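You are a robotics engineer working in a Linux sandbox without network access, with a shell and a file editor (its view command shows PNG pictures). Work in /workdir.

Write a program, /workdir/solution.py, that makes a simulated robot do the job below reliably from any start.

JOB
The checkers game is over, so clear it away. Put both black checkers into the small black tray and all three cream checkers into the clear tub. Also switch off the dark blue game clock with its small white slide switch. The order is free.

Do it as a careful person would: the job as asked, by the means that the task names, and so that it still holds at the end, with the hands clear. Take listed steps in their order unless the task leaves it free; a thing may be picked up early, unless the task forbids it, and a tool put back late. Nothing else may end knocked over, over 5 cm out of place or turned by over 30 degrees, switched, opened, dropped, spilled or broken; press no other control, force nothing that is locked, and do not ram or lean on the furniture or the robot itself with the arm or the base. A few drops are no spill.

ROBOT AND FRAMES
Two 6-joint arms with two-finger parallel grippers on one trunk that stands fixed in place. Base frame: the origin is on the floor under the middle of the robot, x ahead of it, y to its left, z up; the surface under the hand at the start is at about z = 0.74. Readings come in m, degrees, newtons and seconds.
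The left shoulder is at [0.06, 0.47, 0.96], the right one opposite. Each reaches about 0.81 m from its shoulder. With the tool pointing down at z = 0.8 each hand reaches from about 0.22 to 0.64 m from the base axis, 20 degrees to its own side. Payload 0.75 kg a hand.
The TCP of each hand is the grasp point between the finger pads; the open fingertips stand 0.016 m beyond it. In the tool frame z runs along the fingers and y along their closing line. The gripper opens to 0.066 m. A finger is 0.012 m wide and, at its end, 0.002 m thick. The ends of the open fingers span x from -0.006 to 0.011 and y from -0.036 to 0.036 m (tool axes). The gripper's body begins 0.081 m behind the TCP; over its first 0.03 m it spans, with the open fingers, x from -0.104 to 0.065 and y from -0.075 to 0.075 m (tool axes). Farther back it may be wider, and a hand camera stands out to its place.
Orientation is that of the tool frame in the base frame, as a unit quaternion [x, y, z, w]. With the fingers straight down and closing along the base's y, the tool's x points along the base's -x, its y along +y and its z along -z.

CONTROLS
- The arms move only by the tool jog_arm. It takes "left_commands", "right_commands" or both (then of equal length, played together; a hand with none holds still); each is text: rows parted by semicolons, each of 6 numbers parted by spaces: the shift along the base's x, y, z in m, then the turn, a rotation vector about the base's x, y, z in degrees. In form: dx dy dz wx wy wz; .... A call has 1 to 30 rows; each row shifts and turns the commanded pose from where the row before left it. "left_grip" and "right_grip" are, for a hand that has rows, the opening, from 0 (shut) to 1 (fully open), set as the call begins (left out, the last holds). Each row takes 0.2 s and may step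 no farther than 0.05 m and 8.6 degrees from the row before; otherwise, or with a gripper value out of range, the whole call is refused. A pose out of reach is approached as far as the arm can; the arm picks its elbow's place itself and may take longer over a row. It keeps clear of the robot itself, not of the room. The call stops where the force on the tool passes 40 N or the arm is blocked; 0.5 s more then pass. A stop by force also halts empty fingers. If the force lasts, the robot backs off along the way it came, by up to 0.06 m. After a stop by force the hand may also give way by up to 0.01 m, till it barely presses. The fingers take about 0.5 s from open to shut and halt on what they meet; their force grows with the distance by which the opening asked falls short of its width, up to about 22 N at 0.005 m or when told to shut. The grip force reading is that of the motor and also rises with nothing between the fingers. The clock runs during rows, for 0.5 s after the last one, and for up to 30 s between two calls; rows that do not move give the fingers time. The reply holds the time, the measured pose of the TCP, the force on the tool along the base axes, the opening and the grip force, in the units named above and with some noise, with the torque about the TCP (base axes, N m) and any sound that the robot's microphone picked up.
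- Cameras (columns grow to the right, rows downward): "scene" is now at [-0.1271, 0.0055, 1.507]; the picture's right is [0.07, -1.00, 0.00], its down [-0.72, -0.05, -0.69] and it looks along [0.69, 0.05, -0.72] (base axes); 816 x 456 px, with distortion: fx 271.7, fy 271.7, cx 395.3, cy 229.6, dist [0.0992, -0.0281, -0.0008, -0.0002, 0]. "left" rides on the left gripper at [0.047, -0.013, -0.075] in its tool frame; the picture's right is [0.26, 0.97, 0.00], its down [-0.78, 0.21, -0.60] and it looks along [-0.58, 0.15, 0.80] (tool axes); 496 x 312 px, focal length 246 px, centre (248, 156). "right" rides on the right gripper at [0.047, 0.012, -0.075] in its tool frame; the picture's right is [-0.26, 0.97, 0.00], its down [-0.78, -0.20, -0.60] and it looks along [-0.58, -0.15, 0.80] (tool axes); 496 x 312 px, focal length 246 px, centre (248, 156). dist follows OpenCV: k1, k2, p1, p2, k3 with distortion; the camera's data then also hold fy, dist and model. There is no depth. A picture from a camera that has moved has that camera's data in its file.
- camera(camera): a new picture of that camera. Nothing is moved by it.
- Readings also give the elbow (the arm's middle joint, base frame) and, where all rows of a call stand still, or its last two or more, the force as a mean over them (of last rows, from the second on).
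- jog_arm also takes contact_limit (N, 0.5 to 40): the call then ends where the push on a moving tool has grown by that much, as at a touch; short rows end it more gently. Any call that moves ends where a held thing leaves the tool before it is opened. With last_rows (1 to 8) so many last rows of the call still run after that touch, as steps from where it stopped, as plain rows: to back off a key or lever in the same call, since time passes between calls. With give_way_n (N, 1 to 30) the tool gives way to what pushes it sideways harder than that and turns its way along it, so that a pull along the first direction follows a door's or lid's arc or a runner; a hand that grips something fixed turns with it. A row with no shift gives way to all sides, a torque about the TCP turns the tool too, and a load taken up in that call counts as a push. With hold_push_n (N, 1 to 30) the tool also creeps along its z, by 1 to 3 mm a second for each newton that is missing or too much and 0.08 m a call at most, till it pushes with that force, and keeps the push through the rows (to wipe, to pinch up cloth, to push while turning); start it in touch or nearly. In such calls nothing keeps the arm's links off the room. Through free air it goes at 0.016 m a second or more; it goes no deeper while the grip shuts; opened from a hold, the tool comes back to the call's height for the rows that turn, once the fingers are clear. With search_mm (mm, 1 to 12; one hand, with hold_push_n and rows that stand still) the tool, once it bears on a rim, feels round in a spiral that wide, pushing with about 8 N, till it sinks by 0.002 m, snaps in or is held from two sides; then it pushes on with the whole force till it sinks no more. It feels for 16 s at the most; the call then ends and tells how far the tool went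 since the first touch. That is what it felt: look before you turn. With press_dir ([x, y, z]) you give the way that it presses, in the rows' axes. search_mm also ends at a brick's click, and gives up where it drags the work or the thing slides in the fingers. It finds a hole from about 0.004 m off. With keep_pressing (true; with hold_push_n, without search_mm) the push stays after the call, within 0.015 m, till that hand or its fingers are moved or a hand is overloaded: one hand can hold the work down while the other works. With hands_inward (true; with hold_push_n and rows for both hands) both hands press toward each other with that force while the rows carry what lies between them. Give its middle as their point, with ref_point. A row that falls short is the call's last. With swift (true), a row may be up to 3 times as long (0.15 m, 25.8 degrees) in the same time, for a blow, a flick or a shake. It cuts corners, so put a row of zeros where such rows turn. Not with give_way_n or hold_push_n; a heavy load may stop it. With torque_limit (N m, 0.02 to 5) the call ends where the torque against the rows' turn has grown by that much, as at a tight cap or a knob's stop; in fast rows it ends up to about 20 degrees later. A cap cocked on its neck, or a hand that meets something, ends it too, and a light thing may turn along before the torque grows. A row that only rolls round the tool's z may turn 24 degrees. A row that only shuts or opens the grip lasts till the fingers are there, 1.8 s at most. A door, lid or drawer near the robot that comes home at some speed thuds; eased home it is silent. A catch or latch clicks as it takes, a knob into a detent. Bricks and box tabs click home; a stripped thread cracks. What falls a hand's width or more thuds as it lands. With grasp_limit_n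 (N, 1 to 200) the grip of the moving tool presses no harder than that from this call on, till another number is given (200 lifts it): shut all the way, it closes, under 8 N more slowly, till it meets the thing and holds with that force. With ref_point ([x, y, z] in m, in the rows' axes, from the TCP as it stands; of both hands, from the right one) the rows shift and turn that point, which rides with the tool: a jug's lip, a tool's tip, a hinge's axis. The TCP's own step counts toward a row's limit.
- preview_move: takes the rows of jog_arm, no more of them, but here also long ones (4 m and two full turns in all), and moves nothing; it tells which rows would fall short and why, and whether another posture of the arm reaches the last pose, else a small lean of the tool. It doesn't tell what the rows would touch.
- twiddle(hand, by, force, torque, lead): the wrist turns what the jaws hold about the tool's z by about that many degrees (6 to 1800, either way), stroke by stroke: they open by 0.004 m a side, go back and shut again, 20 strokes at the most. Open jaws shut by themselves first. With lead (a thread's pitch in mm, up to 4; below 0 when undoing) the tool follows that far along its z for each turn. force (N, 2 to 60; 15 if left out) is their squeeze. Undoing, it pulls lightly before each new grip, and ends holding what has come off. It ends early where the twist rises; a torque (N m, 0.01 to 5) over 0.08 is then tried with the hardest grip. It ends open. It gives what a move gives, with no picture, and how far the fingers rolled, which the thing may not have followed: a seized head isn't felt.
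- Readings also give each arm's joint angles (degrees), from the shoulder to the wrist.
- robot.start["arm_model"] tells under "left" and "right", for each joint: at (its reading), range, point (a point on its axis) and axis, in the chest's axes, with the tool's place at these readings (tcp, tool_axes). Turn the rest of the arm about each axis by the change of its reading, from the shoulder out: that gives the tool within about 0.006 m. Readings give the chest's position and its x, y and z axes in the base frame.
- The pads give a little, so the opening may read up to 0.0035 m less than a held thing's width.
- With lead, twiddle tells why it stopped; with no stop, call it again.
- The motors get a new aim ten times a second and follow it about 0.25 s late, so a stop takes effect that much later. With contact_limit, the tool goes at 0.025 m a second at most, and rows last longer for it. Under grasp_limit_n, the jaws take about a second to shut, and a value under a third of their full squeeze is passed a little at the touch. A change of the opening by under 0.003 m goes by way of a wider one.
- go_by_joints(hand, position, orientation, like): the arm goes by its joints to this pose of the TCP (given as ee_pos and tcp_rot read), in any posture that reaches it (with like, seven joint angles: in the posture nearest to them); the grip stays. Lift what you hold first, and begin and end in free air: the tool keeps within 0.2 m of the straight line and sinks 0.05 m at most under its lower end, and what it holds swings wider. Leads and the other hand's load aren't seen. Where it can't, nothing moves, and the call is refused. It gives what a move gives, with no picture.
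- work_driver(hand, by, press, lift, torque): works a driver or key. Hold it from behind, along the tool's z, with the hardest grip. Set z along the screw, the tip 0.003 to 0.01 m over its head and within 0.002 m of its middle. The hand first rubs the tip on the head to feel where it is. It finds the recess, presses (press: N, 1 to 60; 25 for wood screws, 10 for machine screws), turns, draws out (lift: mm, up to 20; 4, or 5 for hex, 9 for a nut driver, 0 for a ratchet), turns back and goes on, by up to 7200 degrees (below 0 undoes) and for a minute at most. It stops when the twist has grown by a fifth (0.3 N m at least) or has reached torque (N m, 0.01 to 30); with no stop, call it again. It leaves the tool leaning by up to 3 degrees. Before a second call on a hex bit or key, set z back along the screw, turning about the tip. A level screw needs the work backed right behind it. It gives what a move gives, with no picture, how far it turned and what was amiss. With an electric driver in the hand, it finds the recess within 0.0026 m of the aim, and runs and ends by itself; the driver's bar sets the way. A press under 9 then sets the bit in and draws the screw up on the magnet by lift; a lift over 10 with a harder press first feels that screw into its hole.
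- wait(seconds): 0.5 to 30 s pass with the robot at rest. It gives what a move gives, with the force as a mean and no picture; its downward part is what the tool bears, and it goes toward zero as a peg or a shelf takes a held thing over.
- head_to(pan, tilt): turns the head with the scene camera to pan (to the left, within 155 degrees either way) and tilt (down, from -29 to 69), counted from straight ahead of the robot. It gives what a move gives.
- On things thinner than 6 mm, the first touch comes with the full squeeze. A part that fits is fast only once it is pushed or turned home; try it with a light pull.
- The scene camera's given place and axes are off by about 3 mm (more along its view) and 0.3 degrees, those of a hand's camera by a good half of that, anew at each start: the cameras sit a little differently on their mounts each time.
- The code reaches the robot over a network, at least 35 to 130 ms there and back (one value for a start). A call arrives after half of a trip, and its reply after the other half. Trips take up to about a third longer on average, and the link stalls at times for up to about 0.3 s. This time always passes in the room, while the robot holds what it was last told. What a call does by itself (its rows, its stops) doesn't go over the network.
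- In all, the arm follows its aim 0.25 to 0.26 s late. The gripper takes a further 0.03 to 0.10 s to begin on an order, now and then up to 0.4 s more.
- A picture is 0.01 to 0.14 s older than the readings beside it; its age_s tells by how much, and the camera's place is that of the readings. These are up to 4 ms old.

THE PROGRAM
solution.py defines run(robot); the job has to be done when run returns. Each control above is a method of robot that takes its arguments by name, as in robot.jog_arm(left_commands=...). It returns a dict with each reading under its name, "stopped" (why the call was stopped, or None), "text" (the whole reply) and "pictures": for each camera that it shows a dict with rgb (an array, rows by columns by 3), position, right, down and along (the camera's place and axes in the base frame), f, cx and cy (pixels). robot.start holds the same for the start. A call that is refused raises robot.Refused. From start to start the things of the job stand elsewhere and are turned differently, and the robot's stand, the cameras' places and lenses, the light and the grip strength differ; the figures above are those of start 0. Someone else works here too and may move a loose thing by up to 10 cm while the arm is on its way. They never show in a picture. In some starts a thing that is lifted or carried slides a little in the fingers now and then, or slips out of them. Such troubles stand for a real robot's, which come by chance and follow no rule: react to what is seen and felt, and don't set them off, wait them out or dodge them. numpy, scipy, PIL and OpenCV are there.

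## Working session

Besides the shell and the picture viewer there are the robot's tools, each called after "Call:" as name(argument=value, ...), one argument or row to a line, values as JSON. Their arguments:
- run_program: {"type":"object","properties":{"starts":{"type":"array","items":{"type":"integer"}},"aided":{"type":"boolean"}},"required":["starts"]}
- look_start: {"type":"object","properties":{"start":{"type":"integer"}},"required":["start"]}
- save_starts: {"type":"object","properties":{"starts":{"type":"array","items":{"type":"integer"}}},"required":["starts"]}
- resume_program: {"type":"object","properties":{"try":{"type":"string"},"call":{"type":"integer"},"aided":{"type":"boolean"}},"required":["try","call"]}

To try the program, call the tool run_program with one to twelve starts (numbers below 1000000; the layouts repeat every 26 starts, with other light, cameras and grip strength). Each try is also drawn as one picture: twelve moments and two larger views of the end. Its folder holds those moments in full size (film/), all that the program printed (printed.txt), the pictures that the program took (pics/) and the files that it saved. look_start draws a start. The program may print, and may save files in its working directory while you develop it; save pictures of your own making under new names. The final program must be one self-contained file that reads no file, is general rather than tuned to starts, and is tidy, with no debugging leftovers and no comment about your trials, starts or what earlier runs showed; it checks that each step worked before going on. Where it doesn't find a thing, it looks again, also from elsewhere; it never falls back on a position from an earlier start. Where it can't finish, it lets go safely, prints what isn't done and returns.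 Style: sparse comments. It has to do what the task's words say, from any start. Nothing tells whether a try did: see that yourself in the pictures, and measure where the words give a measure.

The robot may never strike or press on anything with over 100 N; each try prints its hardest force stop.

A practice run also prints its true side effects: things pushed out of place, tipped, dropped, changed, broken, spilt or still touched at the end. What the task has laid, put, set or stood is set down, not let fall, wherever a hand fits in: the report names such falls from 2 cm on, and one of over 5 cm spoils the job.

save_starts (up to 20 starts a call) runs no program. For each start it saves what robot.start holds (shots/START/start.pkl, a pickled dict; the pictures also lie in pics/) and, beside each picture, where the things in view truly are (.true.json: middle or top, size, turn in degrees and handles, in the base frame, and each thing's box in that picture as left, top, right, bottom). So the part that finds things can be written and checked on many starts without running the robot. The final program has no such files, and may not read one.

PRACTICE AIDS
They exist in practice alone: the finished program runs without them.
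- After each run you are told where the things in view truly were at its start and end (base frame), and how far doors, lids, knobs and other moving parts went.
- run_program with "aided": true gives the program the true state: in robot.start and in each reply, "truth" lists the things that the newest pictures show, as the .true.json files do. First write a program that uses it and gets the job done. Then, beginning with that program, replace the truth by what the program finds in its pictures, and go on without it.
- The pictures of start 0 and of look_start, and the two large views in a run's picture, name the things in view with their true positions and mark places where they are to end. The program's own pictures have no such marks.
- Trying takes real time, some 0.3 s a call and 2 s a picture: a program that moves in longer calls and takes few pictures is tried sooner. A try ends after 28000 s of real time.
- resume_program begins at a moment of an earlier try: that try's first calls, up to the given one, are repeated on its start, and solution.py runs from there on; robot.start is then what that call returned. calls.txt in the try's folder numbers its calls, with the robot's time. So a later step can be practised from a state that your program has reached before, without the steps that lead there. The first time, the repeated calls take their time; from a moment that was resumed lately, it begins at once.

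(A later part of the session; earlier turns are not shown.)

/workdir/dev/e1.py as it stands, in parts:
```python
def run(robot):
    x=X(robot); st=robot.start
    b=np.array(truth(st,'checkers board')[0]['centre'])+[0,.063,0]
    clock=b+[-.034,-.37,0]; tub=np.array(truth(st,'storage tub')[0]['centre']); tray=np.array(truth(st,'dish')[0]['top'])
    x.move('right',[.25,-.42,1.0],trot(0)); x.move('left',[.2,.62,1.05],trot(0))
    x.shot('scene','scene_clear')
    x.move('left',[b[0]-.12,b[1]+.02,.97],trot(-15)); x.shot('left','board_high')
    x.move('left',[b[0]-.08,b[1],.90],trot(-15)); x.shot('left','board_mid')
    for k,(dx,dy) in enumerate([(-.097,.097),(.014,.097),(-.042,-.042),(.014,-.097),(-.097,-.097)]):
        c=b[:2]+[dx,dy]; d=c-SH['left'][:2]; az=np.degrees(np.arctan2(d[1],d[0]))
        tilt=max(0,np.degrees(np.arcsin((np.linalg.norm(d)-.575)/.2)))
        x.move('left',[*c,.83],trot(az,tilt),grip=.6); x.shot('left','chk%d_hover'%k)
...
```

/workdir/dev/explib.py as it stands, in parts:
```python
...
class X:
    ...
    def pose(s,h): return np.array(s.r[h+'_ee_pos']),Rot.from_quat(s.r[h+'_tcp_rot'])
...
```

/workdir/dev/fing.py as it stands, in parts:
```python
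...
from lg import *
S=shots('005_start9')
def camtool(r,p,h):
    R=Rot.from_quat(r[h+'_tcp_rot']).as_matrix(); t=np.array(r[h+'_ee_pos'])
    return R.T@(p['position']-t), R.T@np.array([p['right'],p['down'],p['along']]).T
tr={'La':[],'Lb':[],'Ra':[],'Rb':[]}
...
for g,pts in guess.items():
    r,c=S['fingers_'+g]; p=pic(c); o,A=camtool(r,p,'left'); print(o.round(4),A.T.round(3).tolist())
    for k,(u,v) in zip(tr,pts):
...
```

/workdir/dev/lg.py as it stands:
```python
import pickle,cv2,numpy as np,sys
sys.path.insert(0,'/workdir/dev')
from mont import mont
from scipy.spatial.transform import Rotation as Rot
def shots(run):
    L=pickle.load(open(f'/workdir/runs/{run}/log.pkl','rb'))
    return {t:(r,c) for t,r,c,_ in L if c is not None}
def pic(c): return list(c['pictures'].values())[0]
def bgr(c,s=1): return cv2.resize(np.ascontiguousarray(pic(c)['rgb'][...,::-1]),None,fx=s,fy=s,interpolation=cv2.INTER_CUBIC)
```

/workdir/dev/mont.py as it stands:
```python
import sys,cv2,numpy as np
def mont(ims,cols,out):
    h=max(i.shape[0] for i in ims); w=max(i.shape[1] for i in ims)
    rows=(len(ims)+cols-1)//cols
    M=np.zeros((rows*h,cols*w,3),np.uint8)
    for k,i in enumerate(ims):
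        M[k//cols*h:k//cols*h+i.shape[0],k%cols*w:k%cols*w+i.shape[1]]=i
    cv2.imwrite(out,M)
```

View /workdir/dev/m.png

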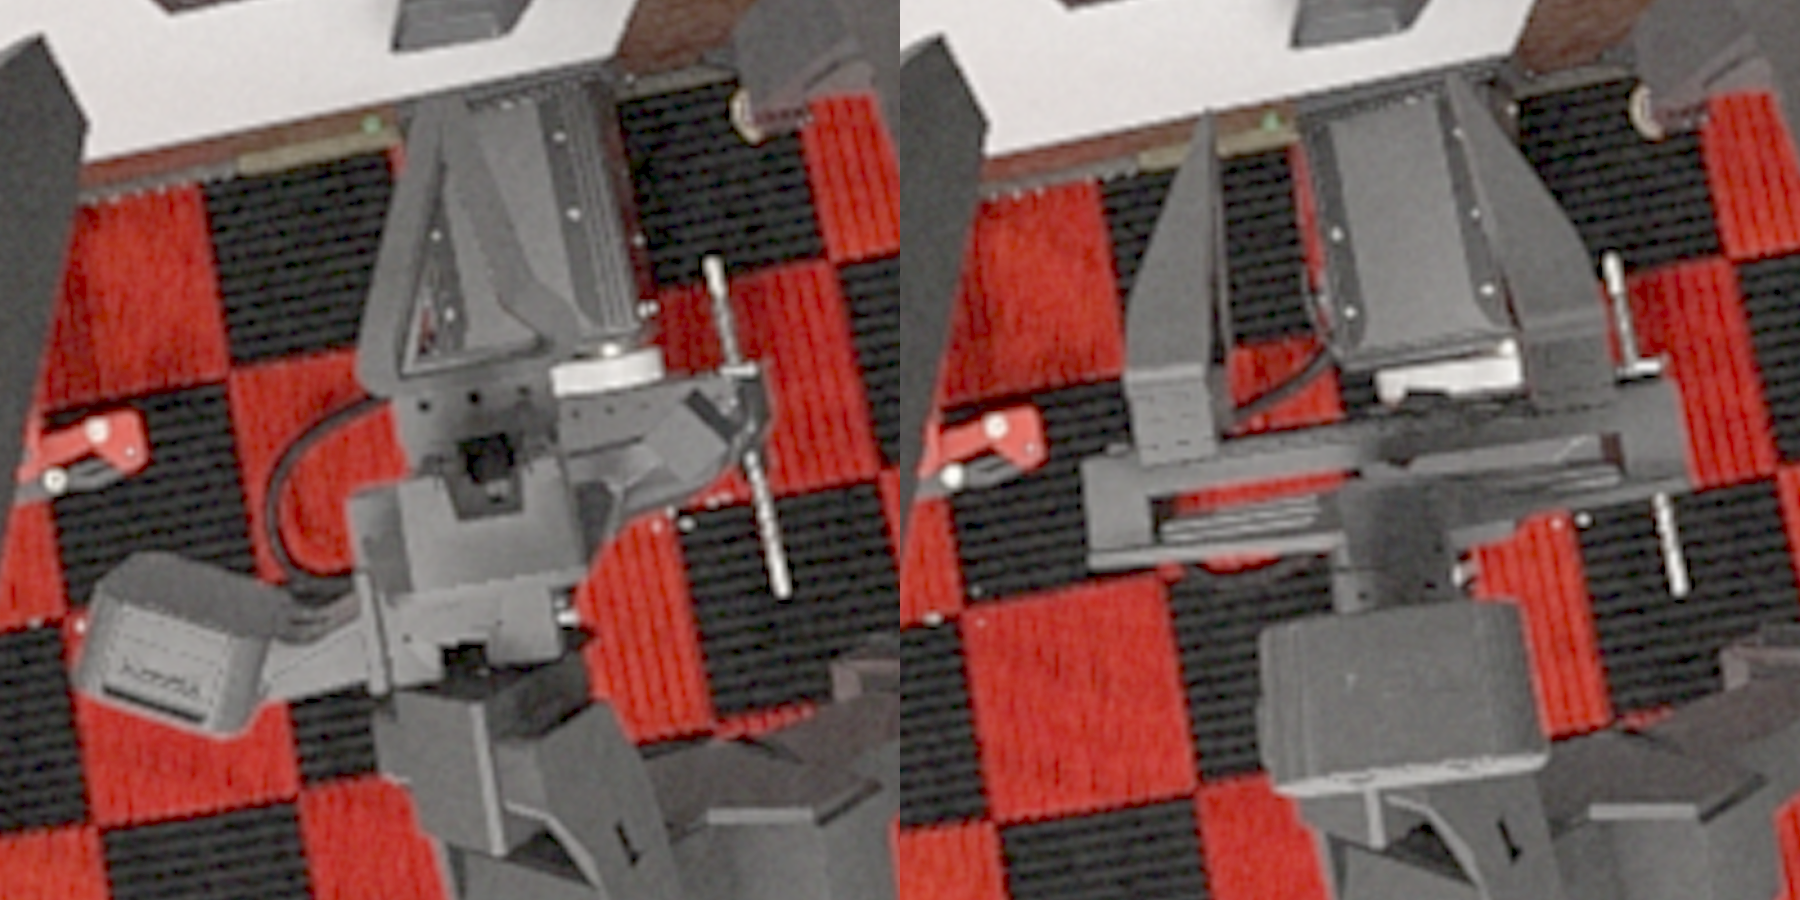

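```bash
cd /workdir; cat > dev/fing2.py <<'E'
import sys; sys.path.insert(0,'dev')
from lg import *
from scipy.ndimage import map_coordinates, gaussian_filter
from scipy.optimize import least_squares
def camtool(r,p,h):
    R=Rot.from_quat(r[h+'_tcp_rot']).as_matrix(); t=np.array(r[h+'_ee_pos'])
    return R.T@(p['position']-t), R.T@np.array([p['right'],p['down'],p['along']]).T
# initial 3D model (x, offset outward from the inner face, z): corners a,b, far end of outer line, far end of inner line
M0=np.array([[.0072,.001,.016],[-.0026,0,.016],[.016,.012,-.012],[-.012,0,-.012]])
def proj(P,o,A,f=245.9): c=(P-o)@A; return c[:,:2]/c[:,2:]*f+[248,156]
data=[]
for run,h,gs in [('005_start9','left',['1','0.8','0.6','0.45']),('004_start0','right',['1','0.6']),('004_start22','right',['1','0.6'])]:
    S=shots(run)
    for g in gs:
        r,c=S['fingers_'+g]; p=pic(c); o,A=camtool(r,p,h)
        gray=p['rgb'].mean(2); 
        big=cv2.resize(gray.astype('float32'),None,fx=4,fy=4,interpolation=cv2.INTER_CUBIC)
        bg=np.percentile(gray[:60],50)
        m=(big<(bg+35)/2).astype('uint8')
        cs,_=cv2.findContours(m,cv2.RETR_EXTERNAL,cv2.CHAIN_APPROX_NONE)
        C=np.concatenate([c[:,0] for c in cs if len(c)>500]); C=(C+.5)/4-.5
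        for s in(-1,1):
            W=M0*[1,s,1]+[0,s*r[h+'_width']/2,0]; uv=proj(W,o,A)
            side=C[(C[:,0]-uv[0,0])*s>-25]; side=side[np.linalg.norm(side-uv[0],axis=1)<70]
            d=np.array([-s*.6,-1]); a=side[np.argmax(side@d)]
            near=side[np.linalg.norm(side-a,axis=1)<65]
            poly=cv2.approxPolyDP(near.astype('float32')[:,None],1,False)
            dd=near-a; dist=np.linalg.norm(dd,axis=1); ang=np.degrees(np.arctan2(dd[:,1],s*dd[:,0]))
            split=(np.median(ang[(dist>40)&(ang<50)])+np.median(ang[(dist>40)&(ang>50)]))/2
            outer=near[(dist>6)&(dist<60)&(ang<split)]; end=near[(dist>5)&(dist<16)&(ang>split)]; inner=near[(dist>30)&(ang>split)]
            data.append((run,h,r[h+'_width'],s,o,A,outer,end,inner,a))
            def line(P): v=cv2.fitLine(P.astype('float32'),cv2.DIST_HUBER,0,.01,.01).ravel(); return np.cross([*v[2:],1],[*(v[2:]+v[:2]),1])
            X=lambda l,m:(np.cross(l,m)[:2]/np.cross(l,m)[2]).round(1)
            print(run,g,s,a.round(1),X(line(outer),line(end)),X(line(inner),line(end)),uv[:2].round(1).tolist())
runs=sorted({d[0] for d in data})
def res(x):
    M=M0.copy(); M[0,0]=.0025+x[0]; M[1,0]=.0025-x[0]; M[0,1]=x[1]; M[2,:2]=x[2:4]; M[3,:2]=x[4:6]; M[1,1]=x[6]; M[1,2]=.016+x[7]
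    out=[]
    for run,h,w,s,o,A,outer,end,inner,a in data:
        k=runs.index(run); t=x[8+6*k:11+6*k]; rv=x[11+6*k:14+6*k]
        uv=proj(M*[1,s,1]+[0,s*w/2,0],o+t,Rot.from_rotvec(rv).as_matrix()@A)
        for P,(i,j) in((outer,(0,2)),(end,(0,1)),(inner,(1,3))):
            d=uv[j]-uv[i]; n=np.array([-d[1],d[0]])/np.linalg.norm(d); out.append((P-uv[i])@n/np.sqrt(len(P))*3)
    for k in range(len(runs)): out.append(x[11+6*k:14+6*k]/.003*.3); out.append(x[8+6*k:11+6*k]/.003*.1)
    res.M=M
    return np.concatenate(out)
x0=np.r_[.005,.001,.016,.012,-.012,0,0,0,np.zeros(6*len(runs))]
sol=least_squares(res,x0,x_scale=.001); res(sol.x)
print((res.M*1000).round(2)); print(runs); print((sol.x[8:].reshape(-1,6)*[1000,1000,1000,57.3,57.3,57.3]).round(2)); print(np.sqrt(2*sol.cost/len(data)/3/9))
E
python3 dev/fing2.py
```

```text
005_start9 1 -1 [158.4  79.1] [159.7  78.1] [158.6 103.1] [[168.4, 81.7], [169.3, 105.7]]
005_start9 1 1 [320.9 119.9] [321.4 119. ] [311.4 139. ] [[333.7, 122.8], [321.5, 141.3]]
005_start9 0.8 -1 [176.6  83.6] [177.1  82.4] [175.  107.2] [[185.8, 86.2], [185.6, 109.6]]
005_start9 0.8 1 [306.4 116.6] [307.1 115.5] [297.5 135.4] [[319.4, 119.4], [307.8, 138.3]]
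005_start9 0.6 -1 [193.9  87.9] [194.3  86.5] [191.1 111. ] [[202.8, 90.7], [201.6, 113.6]]
005_start9 0.6 1 [291.9 112.6] [292.2 111.6] [283.5 132.5] [[304.8, 116.0], [293.8, 135.2]]
005_start9 0.45 -1 [206.9  91.1] [207.5  89.5] [202.8 115. ] [[216.6, 94.0], [214.7, 116.7]]
005_start9 0.45 1 [279.9 109.9] [280.5 108.6] [272.6 129.8] [[294.1, 113.3], [283.6, 132.8]]
numpy/_core/fromnumeric.py:3860: RuntimeWarning: Mean of empty slice.
  return _methods._mean(a, axis=axis, dtype=dtype,
numpy/_core/_methods.py:144: RuntimeWarning: invalid value encountered in scalar divide
  ret = ret.dtype.type(ret / rcount)
Traceback (most recent call last):
  File "/workdir/dev/fing2.py", line 34, in <module>
    print(run,g,s,a.round(1),X(line(outer),line(end)),X(line(inner),line(end)),uv[:2].round(1).tolist())
                               ~~~~^^^^^^^
  File "/workdir/dev/fing2.py", line 32, in line
    def line(P): v=cv2.fitLine(P.astype('float32'),cv2.DIST_HUBER,0,.01,.01).ravel(); return np.cross([*v[2:],1],[*(v[2:]+v[:2]),1])
                   ~~~~~~~~~~~^^^^^^^^^^^^^^^^^^^^^^^^^^^^^^^^^^^^^^^^^^^^^^
cv2.error: OpenCV(4.12.0) /io/opencv/modules/imgproc/src/linefit.cpp:50: error: (-215:Assertion failed) count > 0 in function 'fitLine2D_wods'
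```

```bash
cd /workdir; python3 -c "
import sys; sys.path.insert(0,'dev')
from lg import *
ims=[]
for h in ['left','right']:
  for s in range(15):
    i=cv2.imread(f'shots/{s}/pics/000_{h}.png')[60:160,135:365]
    i=cv2.resize((255*(i/255)**.6).astype('uint8'),None,fx=1.6,fy=1.6,interpolation=cv2.INTER_CUBIC)
    for u,v in [(168.4,81.7),(333.7,122.8)]:
        if h=='right':u=496-u
        cv2.circle(i,(int((u-135)*1.6),int((v-60)*1.6)),2,(0,0,255),-1)
    cv2.putText(i,h+str(s),(130,20),0,0.6,(0,0,255),1); ims.append(i)
mont(ims,5,'dev/m.png')
"
```

```text
(no output)
```

View /workdir/dev/m.png

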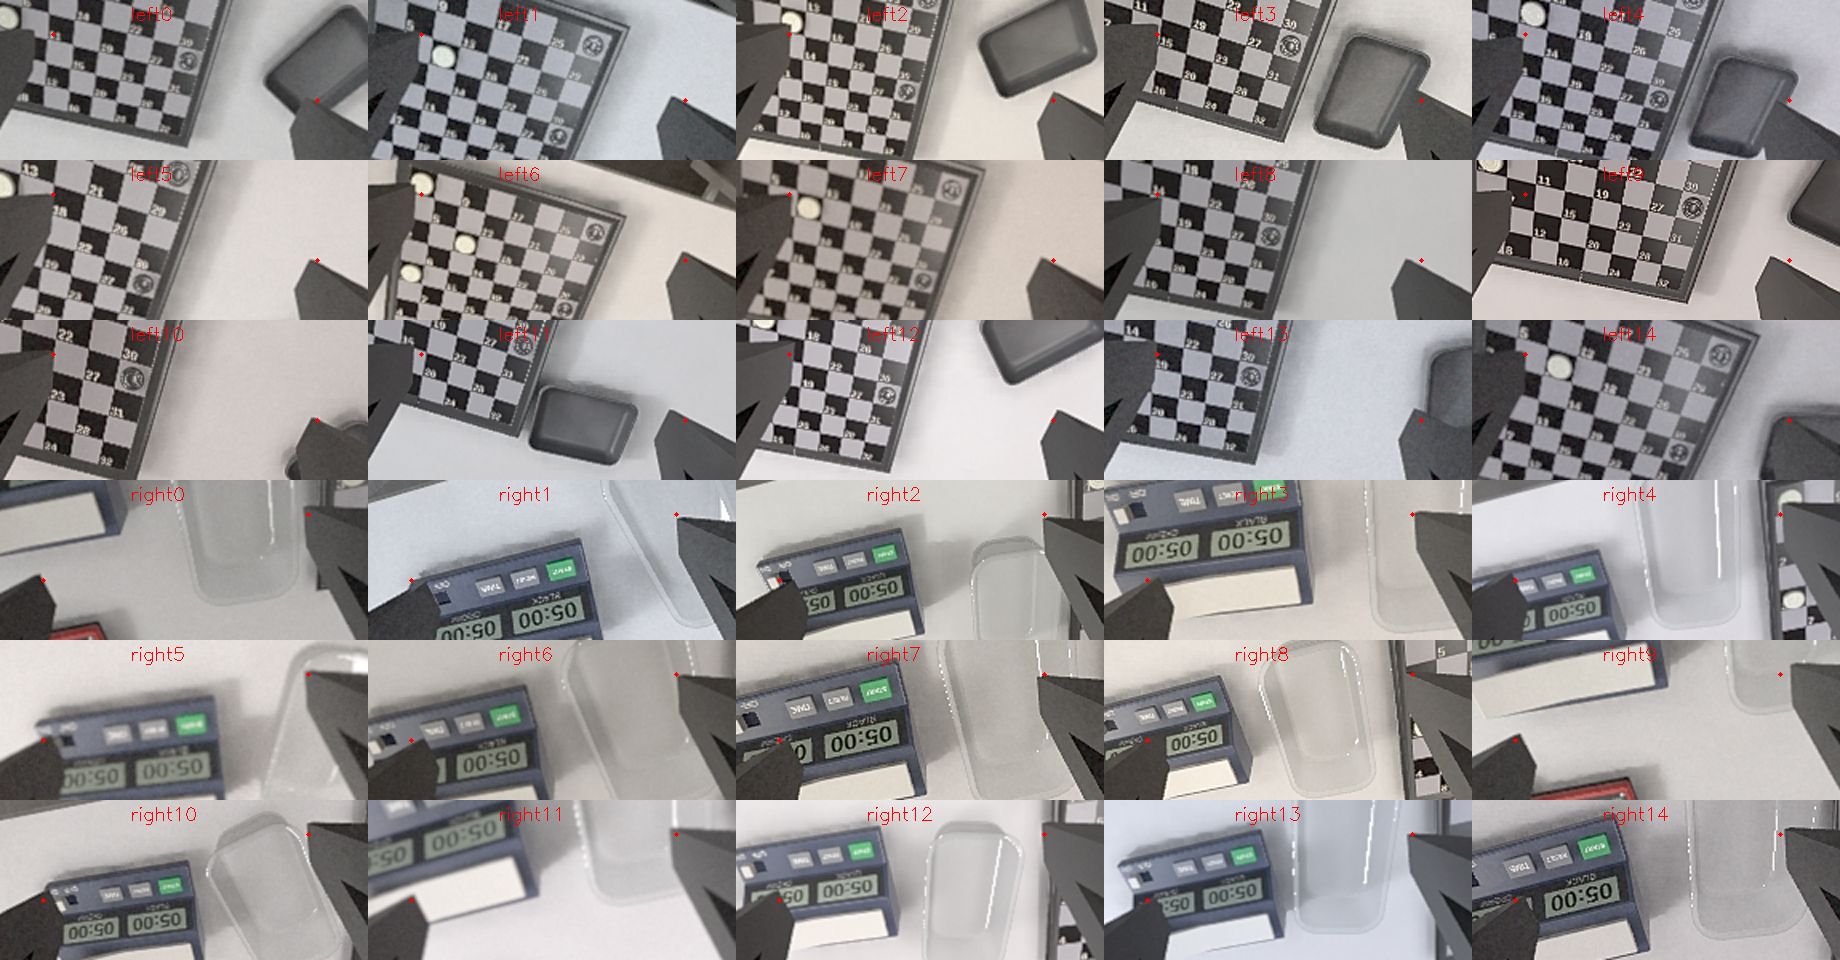

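```bash
cd /workdir; cat > dev/kin.py <<'E'
import sys; sys.path.insert(0,'/workdir/dev')
from lg import *
J=[0,1,3,4,5,6]
class Kin:
    def __init__(s,m,chest):
        s.q0=np.radians(m['at'])[J]; s.pt=np.array(m['point'])[J]+chest; s.ax=np.array(m['axis'])[J]; s.ax/=np.linalg.norm(s.ax,axis=1)[:,None]
        s.tcp=np.array(m['tcp'])+chest; s.R=Rot.from_matrix(np.array(m['tool_axes']).T)
    def fk(s,q):
        R=Rot.identity(); t=np.zeros(3); ax=[];pt=[]
        for a,p,d in zip(s.ax,s.pt,q-s.q0):
            ax.append(R.apply(a)); pt.append(R.apply(p)+t)
            r=Rot.from_rotvec(a*d); t=t+R.apply(p-r.apply(p)); R=R*r
        p=R.apply(s.tcp)+t; ax=np.array(ax)
        return p,R*s.R,np.r_[np.cross(ax,p-np.array(pt)).T,ax.T]
if __name__=='__main__':
    np.set_printoptions(linewidth=200,suppress=True,precision=2)
    L=pickle.load(open(f'/workdir/runs/{sys.argv[1]}/log.pkl','rb')); h='left'
    K=Kin(L[0][1]['arm_model'][h],np.array(L[0][1]['chest position'])); prev=None; D=[]
    for t,r,c,cmd in L:
        if c is not None: continue
        q=np.radians(r[h+'_joint angles'])[J]; p,R,Jm=K.fk(q)
        pm=np.array(r[h+'_ee_pos']);Rm=Rot.from_quat(r[h+'_tcp_rot'])
        q=q+np.linalg.solve(Jm,np.r_[pm-p,(Rm*R.inv()).as_rotvec()])
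        e=np.linalg.solve(Jm,np.r_[cmd[h][0]-pm,(Rot.from_quat(cmd[h][1])*Rm.inv()).as_rotvec()])
        tau=-Jm.T@np.r_[r[h+'_ft_force'],r[h+'_moment']]
        if prev is not None:
            D.append((e,tau))
            if len(D)<30: print('dq',np.degrees(q-prev),'err',np.degrees(e),'tau',tau)
        prev=q
    E=np.degrees([d[0] for d in D]);T=np.array([d[1] for d in D])
    for j in range(6): c=np.polyfit(E[:,j],T[:,j],1); print(j,c,np.std(np.polyval(c,E[:,j])-T[:,j]).round(3))
E
python3 dev/kin.py 004_start22
```

```text
dq [-0.02 -0.03  0.02  0.07 -0.08 -0.01] err [ 0.02  0.03 -0.02 -0.07  0.08  0.01] tau [-0.02 -0.27 -0.65  0.09 -0.37  0.01]
dq [-98.21 -36.69  41.08   0.56  -3.78 -98.21] err [ 1.05 -0.03  0.4  -0.65 -1.48  1.03] tau [-0.1  -0.68 -3.93  0.04 -2.26 -0.03]
dq [ 90.02  46.97 -35.86  -0.17 -12.35  74.99] err [ 0.27  0.74 -0.88 -0.45  0.3   0.29] tau [ 0.1  -1.38 -5.2   0.05 -2.92 -0.01]
dq [-1.18 11.81 -4.96 -0.09 -6.37 -1.34] err [ 0.03  0.8  -1.27 -0.36  0.14  0.2 ] tau [-0.14 -1.43 -5.44 -0.06 -3.85 -0.02]
dq [ -8.98  -4.29  24.6    0.55 -18.81 -26.42] err [ 0.44 -1.06 -0.26 -0.91 -0.5   0.77] tau [-0.4  -0.47  4.48 -0.31  2.81 -0.06]
dq [-0.02  1.35  1.4  -0.02 -4.64 -0.06] err [ 0.47  1.15 -0.64 -0.91 -0.44  0.82] tau [ 0.24  2.37  2.26  0.    0.34 -0.03]
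dq [ 0.24  0.97 -0.03 -0.62 -0.92  0.17] err [ 0.68  1.34 -1.28 -1.23  0.08  1.51] tau [ 0.26  1.33 -0.67  0.01 -1.15 -0.04]
dq [ 0.36  0.39 -0.32 -0.4   0.13  0.74] err [ 0.53  1.13 -1.6  -1.11  0.48  1.4 ] tau [ 0.97 -1.28 -4.87  0.24 -2.39 -0.03]
dq [-0.    0.11 -0.64 -0.06  0.78  0.03] err [ 0.39  0.82 -1.27 -0.93  0.06  1.27] tau [ 0.54 -1.26 -4.75  0.09 -2.34 -0.05]
dq [-0.08  0.   -0.01  0.21 -0.28 -0.08] err [ 0.34  0.5  -0.92 -0.98 -0.07  1.24] tau [-0.16  0.79 -0.02  0.12 -0.55  0.12]
dq [-0.57 -3.87 -0.06  0.6   5.71 -0.96] err [ 0.52 -1.15 -1.03 -0.63  0.3   0.92] tau [-0.67 -3.22 -1.23 -0.13  0.73  0.06]
dq [ -6.54  15.2  -28.18   0.17  11.3   -0.2 ] err [ 0.44  1.05 -1.84 -0.82  0.59  1.13] tau [-0.08 -1.87 -5.85  0.09 -3.56  0.01]
dq [ 0.03  2.61  0.58 -0.06 -3.53  0.02] err [ 0.4   1.17 -1.26 -0.76  0.23  1.1 ] tau [0.72 2.44 1.96 0.38 0.29 0.05]
dq [ 0.31  1.53 -0.91 -0.49  0.05  1.25] err [ 0.49  0.83 -1.69 -1.02  0.48  0.94] tau [ 0.21 -1.25 -5.39 -0.   -3.64 -0.01]
dq [ 0.11 -0.   -0.45 -0.4  -0.05  0.04] err [ 0.47  0.49 -1.63 -0.9   0.73  0.74] tau [ 0.22 -1.76 -5.08 -0.08 -3.01 -0.06]
dq [-0.02  0.04 -0.22  0.06  0.41 -0.05] err [ 0.48  0.11 -1.34 -0.83  0.57  0.58] tau [ 0.52 -2.1  -4.72  0.07 -2.61 -0.05]
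dq [ 0.04 -0.05  0.07  0.12 -0.05 -0.36] err [ 0.45 -0.23 -1.11 -0.88  0.45  0.79] tau [ 0.16 -1.44 -2.45  0.14 -1.1   0.01]
dq [-0.34 -2.11 -0.51  0.69  4.95 -0.28] err [ 0.31 -1.89 -0.81 -0.73  0.15  0.5 ] tau [-0.21 -4.26 -2.57  0.02  0.04  0.02]
dq [ 15.82   5.35 -11.8    0.06   3.98   0.04] err [ 0.4   0.2  -0.93 -0.81  0.64  0.45] tau [ 0.17  2.69  3.33 -0.08  1.47 -0.03]
dq [ 0.03  1.93  1.59  0.05 -3.77 -0.03] err [ 0.37  0.73 -1.18 -0.86  0.62  0.48] tau [-0.01  1.36 -0.01 -0.14 -0.8  -0.06]
dq [ 0.16  0.73 -0.59 -0.73  0.35 -0.15] err [ 0.57  0.73 -1.79 -0.98  0.91  1.09] tau [ 0.45 -1.96 -5.93  0.1  -4.08 -0.01]
dq [ 0.31  0.21 -0.88 -0.38  0.69  1.07] err [ 0.46  0.56 -1.57 -0.72  0.54  0.62] tau [ 0.77 -2.73 -6.32  0.17 -4.11 -0.01]
dq [ 0.03 -0.06  0.07  0.46 -0.18 -0.75] err [ 0.32  0.41 -1.36 -0.92  0.29  0.92] tau [-0.14 -0.3  -2.47 -0.13 -2.2  -0.03]
dq [-0.08  0.01 -0.01 -0.09 -0.22  0.31] err [ 0.27  0.25 -1.15 -1.04  0.29  0.92] tau [-0.13  1.31  1.33 -0.16  0.37 -0.03]
dq [-0.23 -1.9   0.06  0.51  4.11 -0.38] err [ 0.17 -1.59 -1.58 -0.62  0.93  0.39] tau [-0.52 -2.18  0.69 -0.12  1.87 -0.01]
dq [  0.05   6.92 -13.83   0.24  -8.61  -0.33] err [ 0.49  0.76 -2.4  -0.87  0.78  0.72] tau [ 0.3  -2.44 -5.87  0.23 -4.85  0.04]
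dq [ 0.02  2.03  0.84  0.11 -3.65  0.  ] err [ 0.47  0.94 -1.7  -0.98  0.68  0.71] tau [0.36 3.32 2.63 0.2  0.87 0.04]
dq [ 0.43  1.12 -1.35 -0.84  0.74  0.43] err [ 0.5   0.82 -2.15 -1.1   0.69  0.96] tau [ 0.56 -3.49 -6.93  0.07 -5.03 -0.08]
dq [ 0.09  0.14 -0.79 -0.18  0.33  0.26] err [ 0.45  0.57 -1.83 -1.06  0.37  0.95] tau [ 0.52 -1.79 -4.8   0.06 -3.92 -0.03]
0 [ 0.72 -0.26] 0.394
1 [ 0.77 -0.7 ] 1.75
2 [ 1.09 -0.55] 3.019
3 [-0.01 -0.02] 0.154
4 [-0.82 -0.7 ] 2.176
5 [ 0.01 -0.02] 0.039
```

```bash
cd /workdir; cat > dev/t1.py <<'E'
import sys,json; sys.path.insert(0,'dev')
from lg import *
def proj(p,P):
    A=np.array([p['right'],p['down'],p['along']]); K=np.array([[p['f'],0,p['cx']],[0,p.get('fy',p['f']),p['cy']],[0,0,1]])
    c=(np.array(P,float).reshape(-1,3)-p['position'])@A.T
    return cv2.projectPoints(c,np.zeros(3),np.zeros(3),K,p.get('dist'))[0][:,0]
ims=[]
for s in [0,1,2,3,4,5,7,8,9,11,12,13,14,15,16,17,18,19,20,21]:
    st=pickle.load(open(f'shots/{s}/start.pkl','rb')); p=st['pictures']['scene']
    T=json.load(open(f'shots/{s}/pics/000_scene.true.json'))['things']
    t=[t for t in T if t['name']=='storage tub'][0]
    X,Y=np.meshgrid(np.linspace(.15,-.11,325),np.linspace(.11,-.11,275),indexing='ij')
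    P=np.stack([X+t['centre'][0],Y+t['centre'][1],X*0+.801],-1)
    uv=proj(p,P).reshape(*X.shape,2).astype('float32')
    i=cv2.remap(np.ascontiguousarray(p['rgb'][...,::-1]),uv[...,0],uv[...,1],cv2.INTER_CUBIC).astype('float32')
    w=np.percentile(i.reshape(-1,3),90,axis=0); i=np.clip((i/w-.45)/.6*255,0,255).astype('uint8')
    a=np.radians(t['yaw'])
    for sx in(-1,1):
        for sy in(-1,1):
            q=np.array([[np.cos(a),-np.sin(a)],[np.sin(a),np.cos(a)]])@[sx*.081,sy*.045]
            cv2.circle(i,(int((.11-q[1])/.0008),int((.15-q[0])/.0008)),2,(0,0,255),-1)
    cv2.putText(i,str(s),(5,20),0,0.6,(0,0,255),1); ims.append(i)
mont(ims,7,'dev/m.png')
E
python3 dev/t1.py
```

```text
(no output)
```

View /workdir/dev/m.png

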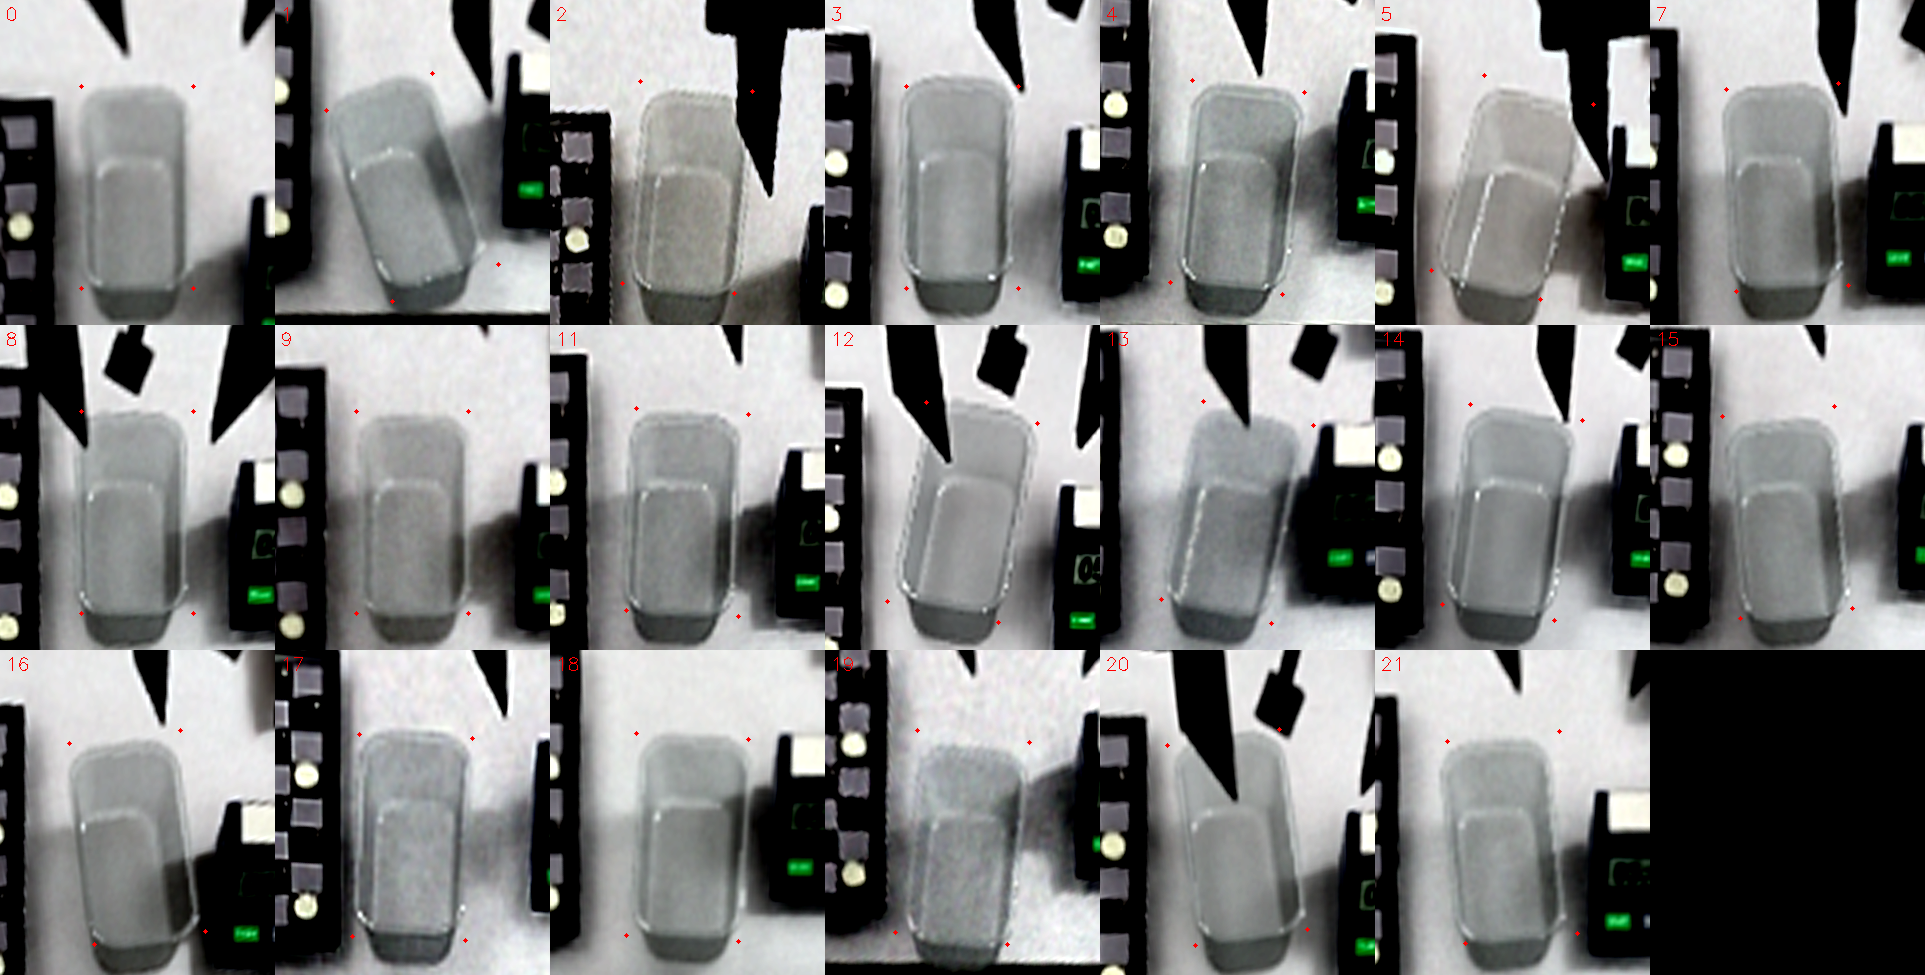

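```bash
cd /workdir; mkdir -p src; cat > src/a_vision.py <<'E'
"""Put the checkers away (black: tray, cream: tub) and switch the game clock off.

The head camera finds the things by their edges. Close up, each hand finds its own true pose from the
edges of the board or the clock, since the arm's readings are off by several degrees.
"""
import copy
import itertools

import cv2
import numpy as np
from scipy.ndimage import map_coordinates
from scipy.spatial.transform import Rotation

TABLE = 0.74
BOARD_TOP, SQUARE, BOARD_HALF = 0.758, 0.02775, 0.125
CHECKER_RADIUS, CHECKER_HEIGHT = 0.0105, 0.0055
DECK = 0.758
KNOB_ON, KNOB_OFF = np.array([-0.035, -0.064]), np.array([-0.035, -0.052])
UP = np.array([0.0, 0.0, 1.0])


def turn(vector):
    return Rotation.from_rotvec(vector).as_matrix()


def turn_vector(matrix):
    return Rotation.from_matrix(matrix).as_rotvec()


def to_base(pose, points):
    """Points of a thing that stands at pose (x, y, yaw), in the base frame."""
    return points @ turn(UP * pose[2]).T + [pose[0], pose[1], 0]


def to_thing(pose, points):
    return (points - np.array([pose[0], pose[1], 0])) @ turn(UP * pose[2])


def grid(xs, ys, z):
    x, y = np.meshgrid(xs, ys, indexing="ij")
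    return np.stack([x, y, np.full_like(x, z)], -1)


def sample(image, uv):
    return map_coordinates(image, [uv[..., 1], uv[..., 0]], order=1, mode="nearest")


class View:
    """A picture with its camera. `clear` marks the pixels that the robot doesn't cover."""

    def __init__(self, picture):
        self.rgb = np.asarray(picture["rgb"], np.float32)
        self.grey = cv2.GaussianBlur(self.rgb.mean(2), (0, 0), 0.7)
        self.clear = np.ones(self.grey.shape, np.uint8)
        self.position = np.array(picture["position"], float)
        self.axes = np.array([picture["right"], picture["down"], picture["along"]], float).T
        self.focal = np.array([picture["f"], picture.get("fy", picture["f"])])
        self.centre = np.array([picture["cx"], picture["cy"]])
        self.dist = picture.get("dist")

    def placed(self, position, axes):
        view = copy.copy(self)
        view.position, view.axes = position, axes
        return view

    def project(self, points):
        local = (points - self.position) @ self.axes
        xy = np.clip(local[..., :2] / np.maximum(local[..., 2:], 1e-3), -20, 20)
        if self.dist is not None:
            k1, k2, p1, p2, k3 = self.dist
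            x, y = xy[..., 0], xy[..., 1]
            r2 = np.minimum(x * x + y * y, 3.0)
            gain = 1 + r2 * (k1 + r2 * (k2 + r2 * k3))
            xy = np.stack([x * gain + 2 * p1 * x * y + p2 * (r2 + 2 * x * x),
                           y * gain + 2 * p2 * x * y + p1 * (r2 + 2 * y * y)], -1)
        return xy * self.focal + self.centre

    def shows(self, uv):
        rows, columns = self.clear.shape
        u, v = np.rint(uv[..., 0]).astype(int), np.rint(uv[..., 1]).astype(int)
        inside = (u > 1) & (v > 1) & (u < columns - 2) & (v < rows - 2)
        return inside & (self.clear[np.clip(v, 0, rows - 1), np.clip(u, 0, columns - 1)] > 0)

    def cover(self, points, margin):
        hull = cv2.convexHull(np.rint(self.project(points)).astype(np.int32))
        cv2.fillConvexPoly(self.clear, hull, 0)
        cv2.polylines(self.clear, [hull], True, 0, 2 * margin)

    def flatten(self, points):
        """The colours at a grid of points, and which of them can be seen."""
        uv = self.project(points).astype(np.float32)
        colours = cv2.remap(self.rgb, uv[..., 0], uv[..., 1], cv2.INTER_CUBIC, borderMode=cv2.BORDER_REPLICATE)
        return np.maximum(colours, 0), self.shows(uv)


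class Edges:
    """Samples of a thing's edges. Seen from above, the brighter side lies to the left of each one's way."""

    def __init__(self, spacing):
        self.spacing = spacing
        self.points, self.ways, self.faces = np.zeros((3, 0, 3))

    def line(self, start, end, face=UP):
        """`face` is the side from which this edge shows."""
        start, end = np.array(start, float), np.array(end, float)
        length = np.linalg.norm(end - start)
        count = max(1, round(length / self.spacing))
        self.points = np.r_[self.points, start + np.outer((np.arange(count) + 0.5) / count, end - start)]
        self.ways = np.r_[self.ways, np.tile((end - start) / length, (count, 1))]
        self.faces = np.r_[self.faces, np.tile(face, (count, 1))]

    def patch(self, near, far, right, left):
        """A bright rectangle; near and far are (x, z)."""
        corners = [(near[0], right, near[1]), (far[0], right, far[1]),
                   (far[0], left, far[1]), (near[0], left, near[1])]
        for k in range(4):
            self.line(corners[k - 1], corners[k])

    def body(self, top, foot, see_through=False):
        """The outline of a body darker than the table, from its top and foot rims (anticlockwise)."""
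        for k in range(len(top)):
            outward = np.cross(top[k] - top[k - 1], top[k] - foot[k])
            self.line(top[k], top[k - 1], -outward)
            self.line(foot[k], foot[k - 1], outward)
            if see_through:
                self.line(top[k - 1], top[k], outward)

    def seen_from(self, eye):
        shown = np.sum(self.faces * (eye - self.points), 1) > 0
        return self.points[shown], self.ways[shown]


def rim(half_x, half_y, radius, z):
    """A rectangle with round corners, anticlockwise."""
    corners = []
    for k, (sx, sy) in enumerate([(1, 1), (-1, 1), (-1, -1), (1, -1)]):
        for angle in np.pi / 2 * (k + np.array([0, 0.5, 1] if radius else [0])):
            corners.append([sx * (half_x - radius) + radius * np.cos(angle),
                            sy * (half_y - radius) + radius * np.sin(angle), z])
    return np.array(corners)


def board_edges():
    edges = Edges(0.005)
    for i, j in itertools.product(range(8), repeat=2):
        if (i + j) % 2:
            corners = rim(SQUARE / 2, SQUARE / 2, 0, BOARD_TOP) + [(i - 3.5) * SQUARE, (j - 3.5) * SQUARE, 0]
            for k in range(4):
                way = corners[k] - corners[k - 1]
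                edges.line(corners[k - 1] + 0.15 * way, corners[k] - 0.15 * way)
    edges.body(rim(BOARD_HALF, BOARD_HALF, 0, 0.7595), rim(BOARD_HALF, BOARD_HALF, 0, TABLE))
    return edges


def vessel_edges(top, foot, see_through):
    edges = Edges(0.005)
    edges.body(rim(*top), rim(*foot), see_through)
    return edges


def edge_normals(view, points, ways):
    """Pixels of edge samples and their unit normals, towards the bright side."""
    uv = view.project(points)
    way = view.project(points + 1e-4 * ways) - uv
    way /= np.linalg.norm(way, axis=-1, keepdims=True) + 1e-12
    return uv, np.stack([way[..., 1], -way[..., 0]], -1)


def find_edges(view, uv, normal, reach, contrast):
    """How far along its normal each edge really lies, and whether it was found."""
    steps = np.arange(-reach - 1, reach + 1.01, 0.5)
    profile = sample(view.grey, uv[:, None] + steps[:, None] * normal[:, None])
    rise = profile[:, 2:] - profile[:, :-2]
    rows = np.arange(len(uv))
    peak = 1 + np.argmax(rise[:, 1:-1] * (1 - 0.3 * np.abs(steps[2:-2]) / reach), 1)
    before, top, after = (rise[rows, peak + k] for k in (-1, 0, 1))
    bend = np.minimum(before - 2 * top + after, -1e-6)
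    offset = steps[1 + peak] + 0.5 * np.clip(0.5 * (before - after) / bend, -1, 1)
    found = (top > contrast * (profile[rows, peak + 1] + 20)) & (np.abs(offset) < reach)
    return offset, found & view.shows(uv + offset[:, None] * normal)


def fit_edges(arrange, start, spread, reaches, contrast=0.06):
    """Fit the parameters from which arrange() gives (view, points, ways), near `start` as `spread` allows.

    Returns them, the number of edge samples that fit and their share of those in sight.
    """
    x = np.array(start, float)
    fits = in_sight = 0
    for reach in reaches:
        view, points, ways = arrange(x)
        uv, normal = edge_normals(view, points, ways)
        offset, found = find_edges(view, uv, normal, reach, contrast)
        slopes = []
        for nudge in np.diag(spread) * 1e-3:
            view, points, _ = arrange(x + nudge)
            slopes.append(np.sum((view.project(points) - uv) * normal, 1) * 1e3)
        slopes = np.array(slopes).T
        step = np.zeros(len(x))
        for scale in np.array([0.6, 0.4, 0.25, 0.25]) * reach:
            weighted = slopes.T * found / (1 + ((offset - slopes @ step) / scale) ** 2) ** 2
            step = np.linalg.solve(weighted @ slopes + 9 * np.eye(len(x)),
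                                   weighted @ offset - 9 * (x - start) / spread)
        x += step * spread
        fits, in_sight = np.sum(found & (np.abs(offset - slopes @ step) < 1)), view.shows(uv).sum()
    return x, fits, fits / max(in_sight, 1)


def search_table(view, edges, yaws, area, softness):
    """Poses in `area` (x from, to, y from, to) at which the edges match the head camera's picture, best first."""
    cell, half = 0.0025, 72
    xs, ys = (np.arange(low - half * cell, high + half * cell, cell) for low, high in (area[:2], area[2:]))
    eye = view.position - [xs.mean(), ys.mean(), 0]
    level_of = lambda points: np.rint((points[:, 2] - TABLE) / 0.006).astype(int)
    layers = {}
    for level in set(level_of(edges.points)):
        colours, seen = view.flatten(grid(xs, ys, edges.points[level_of(edges.points) == level, 2].mean()))
        slope = np.array(np.gradient(cv2.GaussianBlur(np.log(colours.mean(2) + 20), (0, 0), 1)))
        layers[level] = (slope * seen / (np.hypot(*slope) + softness)).astype(np.float32)
    matches = []
    for yaw in yaws:
        spin = turn(UP * yaw)
        points, ways = (part @ spin.T for part in edges.seen_from(eye @ spin))
        cells = np.rint(points[:, :2] / cell).astype(int) + half
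        score = np.zeros((len(xs) - 2 * half, len(ys) - 2 * half), np.float32)
        for level, (i, j), (way_x, way_y, _) in zip(level_of(points), cells, ways):
            window = layers[level][:, i:i + score.shape[0], j:j + score.shape[1]]
            score += np.float32(way_x) * window[1] - np.float32(way_y) * window[0]
        peaks = np.argwhere((score == cv2.dilate(score, np.ones((15, 15)))) & (score > 0.15 * len(points)))
        matches += [(score[i, j] / len(points), np.array([xs[i + half], ys[j + half], yaw])) for i, j in peaks]
    return sorted(matches, key=lambda match: -match[0])
E
cat > dev/t2.py <<'E'
import sys,json,time; sys.path[:0]=['dev','src']
from lg import *
from a_vision import *
B=board_edges(); TUB=vessel_edges((.079,.043,.022,.800),(.067,.034,.016,TABLE),True); TRAY=vessel_edges((.06,.045,.014,.761),(.054,.039,.012,TABLE),False)
for s in range(26):
    st=pickle.load(open(f'shots/{s}/start.pkl','rb')); v=View(st['pictures']['scene'])
    T={t['name']:t for t in json.load(open(f'shots/{s}/pics/000_scene.true.json'))['things']}
    out=str(s); t0=time.time()
    for name,E,soft,step,con in [('checkers board',B,.05,4,.06),('storage tub',TUB,.015,6,.012),('dish',TRAY,.15,8,.06)]:
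        if name not in T: continue
        t=T[name]; c=np.array(t.get('centre',t.get('top'))[:2]); yaw=t['yaw']
        if name=='checkers board': c=c+[0,.063]; yaw=0
        m=search_table(v,E,np.radians(np.arange(-90,90,step)),(.25,.72,-.4,.65),soft)
        p=m[0][1]; other=[a for a,b in m if np.linalg.norm(b[:2]-p[:2])>.03]
        P,W=E.seen_from(to_thing(p,v.position))
        x,n,sh=fit_edges(lambda x:(v,to_base(x,P),W@turn(UP*x[2]).T),p,np.array([.01,.01,.1]),[3,2,2],con)
        out+=' | %.2f/%.2f %6.1f %6.1f %5.1f sh %.2f'%(m[0][0],other[0] if other else 0,*(1000*(x[:2]-c)),(np.degrees(x[2])-yaw+90)%180-90,sh)
    print(out,'%.1fs'%(time.time()-t0))
E
python3 dev/t2.py
```

```text
Traceback (most recent call last):
  File "/workdir/dev/t2.py", line 13, in <module>
    m=search_table(v,E,np.radians(np.arange(-90,90,step)),(.25,.72,-.4,.65),soft)
  File "/workdir/src/a_vision.py", line 227, in search_table
    window = layers[level][:, i:i + score.shape[0], j:j + score.shape[1]]
             ~~~~~~^^^^^^^
KeyError: np.int64(3)
```

```bash
cd /workdir; sed -i 's|np.rint((points\[:, 2\] - TABLE) / 0.006)|np.rint((points[:, 2] - TABLE) / 0.0063)|' src/a_vision.py; python3 dev/t2.py
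```

```text
0 | 0.71/0.50   -0.4    1.1   0.1 sh 0.88 | 0.69/0.59  -81.1 -166.6  84.5 sh 0.57 | 0.54/0.39   -1.7    1.6   2.7 sh 0.86 2.6s
1 | 0.73/0.52    5.6    5.3   0.2 sh 0.86 | 0.65/0.57   35.4 -153.3  71.5 sh 0.73 | 0.50/0.45    4.1    5.9   0.4 sh 0.53 2.6s
2 | 0.74/0.54   -3.6   -3.4  -0.0 sh 0.90 | 0.64/0.55  -88.5 -172.0 -88.8 sh 0.45 | 0.58/0.42   -2.3   -2.3   0.1 sh 1.00 2.7s
3 | 0.72/0.60    9.0    6.3  -0.2 sh 0.90 | 0.64/0.63    5.1    6.9  -0.2 sh 0.52 | 0.56/0.40   11.5    8.5  -1.8 sh 0.77 3.0s
4 | 0.74/0.53    1.4   -2.3   0.1 sh 0.91 | 0.62/0.56   22.7 -162.9 -84.0 sh 0.55 | 0.54/0.41    1.2   -0.5  -3.7 sh 0.69 2.7s
5 | 0.75/0.54   -2.0    0.5  -0.2 sh 0.87 | 0.63/0.54  -24.0 -156.8 -74.4 sh 0.68 | 0.60/0.44    0.2    1.2  -0.4 sh 0.85 2.7s
6 | 0.74/0.53    8.0   -2.1   0.1 sh 0.88 | 0.65/0.57   -2.3 -163.0  82.4 sh 0.60 | 0.58/0.45    8.8   -0.2   2.3 sh 0.99 2.7s
7 | 0.74/0.52    2.8    4.6  -0.1 sh 0.90 | 0.66/0.61  -25.7 -147.7  80.6 sh 0.46 | 0.57/0.39    4.5    7.5  -2.4 sh 0.97 2.6s
8 | 0.74/0.51   -1.0    5.7   0.3 sh 0.91 | 0.64/0.63  -92.5  537.2  24.6 sh 0.33 | 0.63/0.39   -2.9    6.1  -0.1 sh 0.97 2.6s
9 | 0.72/0.58   -1.4   -1.3  -0.1 sh 0.88 | 0.70/0.58  -36.0 -163.2 -89.4 sh 0.54 | 0.52/0.39   -2.5   -1.9  -1.2 sh 0.58 2.6s
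10 | 0.74/0.53   -5.0   -0.3  -0.3 sh 0.88 | 0.65/0.63   -8.0    2.4  -0.2 sh 0.71 | 0.56/0.43   -4.3   -0.6  -1.5 sh 0.80 2.6s
11 | 0.74/0.52   -0.2    4.9   0.1 sh 0.89 | 0.66/0.56  -27.3 -151.6  87.9 sh 0.48 | 0.51/0.41    0.8    6.6  -3.5 sh 0.72 2.6s
12 | 0.74/0.53    6.5   -0.8  -0.3 sh 0.90 | 0.63/0.57  -52.5 -152.3 -79.4 sh 0.69 | 0.58/0.37    7.4    1.9   1.4 sh 1.00 2.5s
13 | 0.73/0.52    0.3    3.0   0.1 sh 0.90 | 0.68/0.60   -6.3 -142.1 -83.9 sh 0.47 | 0.60/0.37   -1.4    1.9  -0.5 sh 0.79 2.6s
14 | 0.74/0.61    1.1    2.1  -0.0 sh 0.90 | 0.67/0.54   -4.0 -163.8 -86.2 sh 0.54 | 0.60/0.37    0.7    2.5   0.4 sh 0.77 2.6s
15 | 0.75/0.53   -5.4   -1.9  -0.3 sh 0.90 | 0.68/0.55   -4.9 -168.2  79.7 sh 0.54 | 0.63/0.41   -4.3   -2.8  -0.2 sh 0.81 2.6s
16 | 0.74/0.52   -4.8    3.9   0.0 sh 0.91 | 0.67/0.60  -46.2 -146.3  76.8 sh 0.43 | 0.57/0.37   -4.8    5.9  -0.7 sh 0.81 2.6s
17 | 0.72/0.53    5.5    0.7  -0.1 sh 0.90 | 0.64/0.57    4.7 -176.0 -88.3 sh 0.70 | 0.58/0.38    7.1    2.3  -0.8 sh 1.00 2.5s
18 | 0.73/0.52    2.1   -3.5  -0.2 sh 0.88 | 0.71/0.59    6.4 -145.6  87.6 sh 0.57 | 0.58/0.38    0.7   -3.3  -3.4 sh 0.73 2.6s
19 | 0.75/0.52   -7.3   -5.0  -0.3 sh 0.87 | 0.67/0.57   27.3 -168.9 -89.2 sh 0.49 | 0.50/0.40   -5.4   -6.4   4.9 sh 0.77 2.6s
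20 | 0.73/0.61    1.7   -0.3   0.0 sh 0.91 | 0.63/0.59  -52.6 -161.3  82.3 sh 0.62 | 0.58/0.39    0.9    2.1   0.6 sh 0.80 2.5s
21 | 0.74/0.51   -2.7    7.1   0.2 sh 0.87 | 0.68/0.60  -36.0 -143.0  78.7 sh 0.42 | 0.54/0.38   -2.5    7.7  -1.4 sh 1.00 2.6s
22 | 0.76/0.54    2.3    2.2  -0.5 sh 0.90 | 0.64/0.59  -42.1 -155.9 -85.9 sh 0.69 | 0.56/0.45    5.0    4.7  -0.9 sh 0.61 2.5s
23 | 0.74/0.52    2.7    1.4   0.2 sh 0.89 | 0.68/0.58  -27.2 -150.6  79.0 sh 0.47 | 0.59/0.38    3.1    3.0   1.9 sh 1.00 2.6s
24 | 0.74/0.52    0.4   -0.9   0.2 sh 0.86 | 0.65/0.52  -44.3 -156.0 -67.8 sh 0.60 | 0.55/0.39   -2.0   -2.7   0.6 sh 0.79 2.7s
25 | 0.77/0.55   -3.2   -4.9  -0.3 sh 0.86 | 0.64/0.60 -104.4 -155.5 -88.7 sh 0.56 | 0.59/0.39   -2.8   -6.4  -0.6 sh 0.55 2.6s
```

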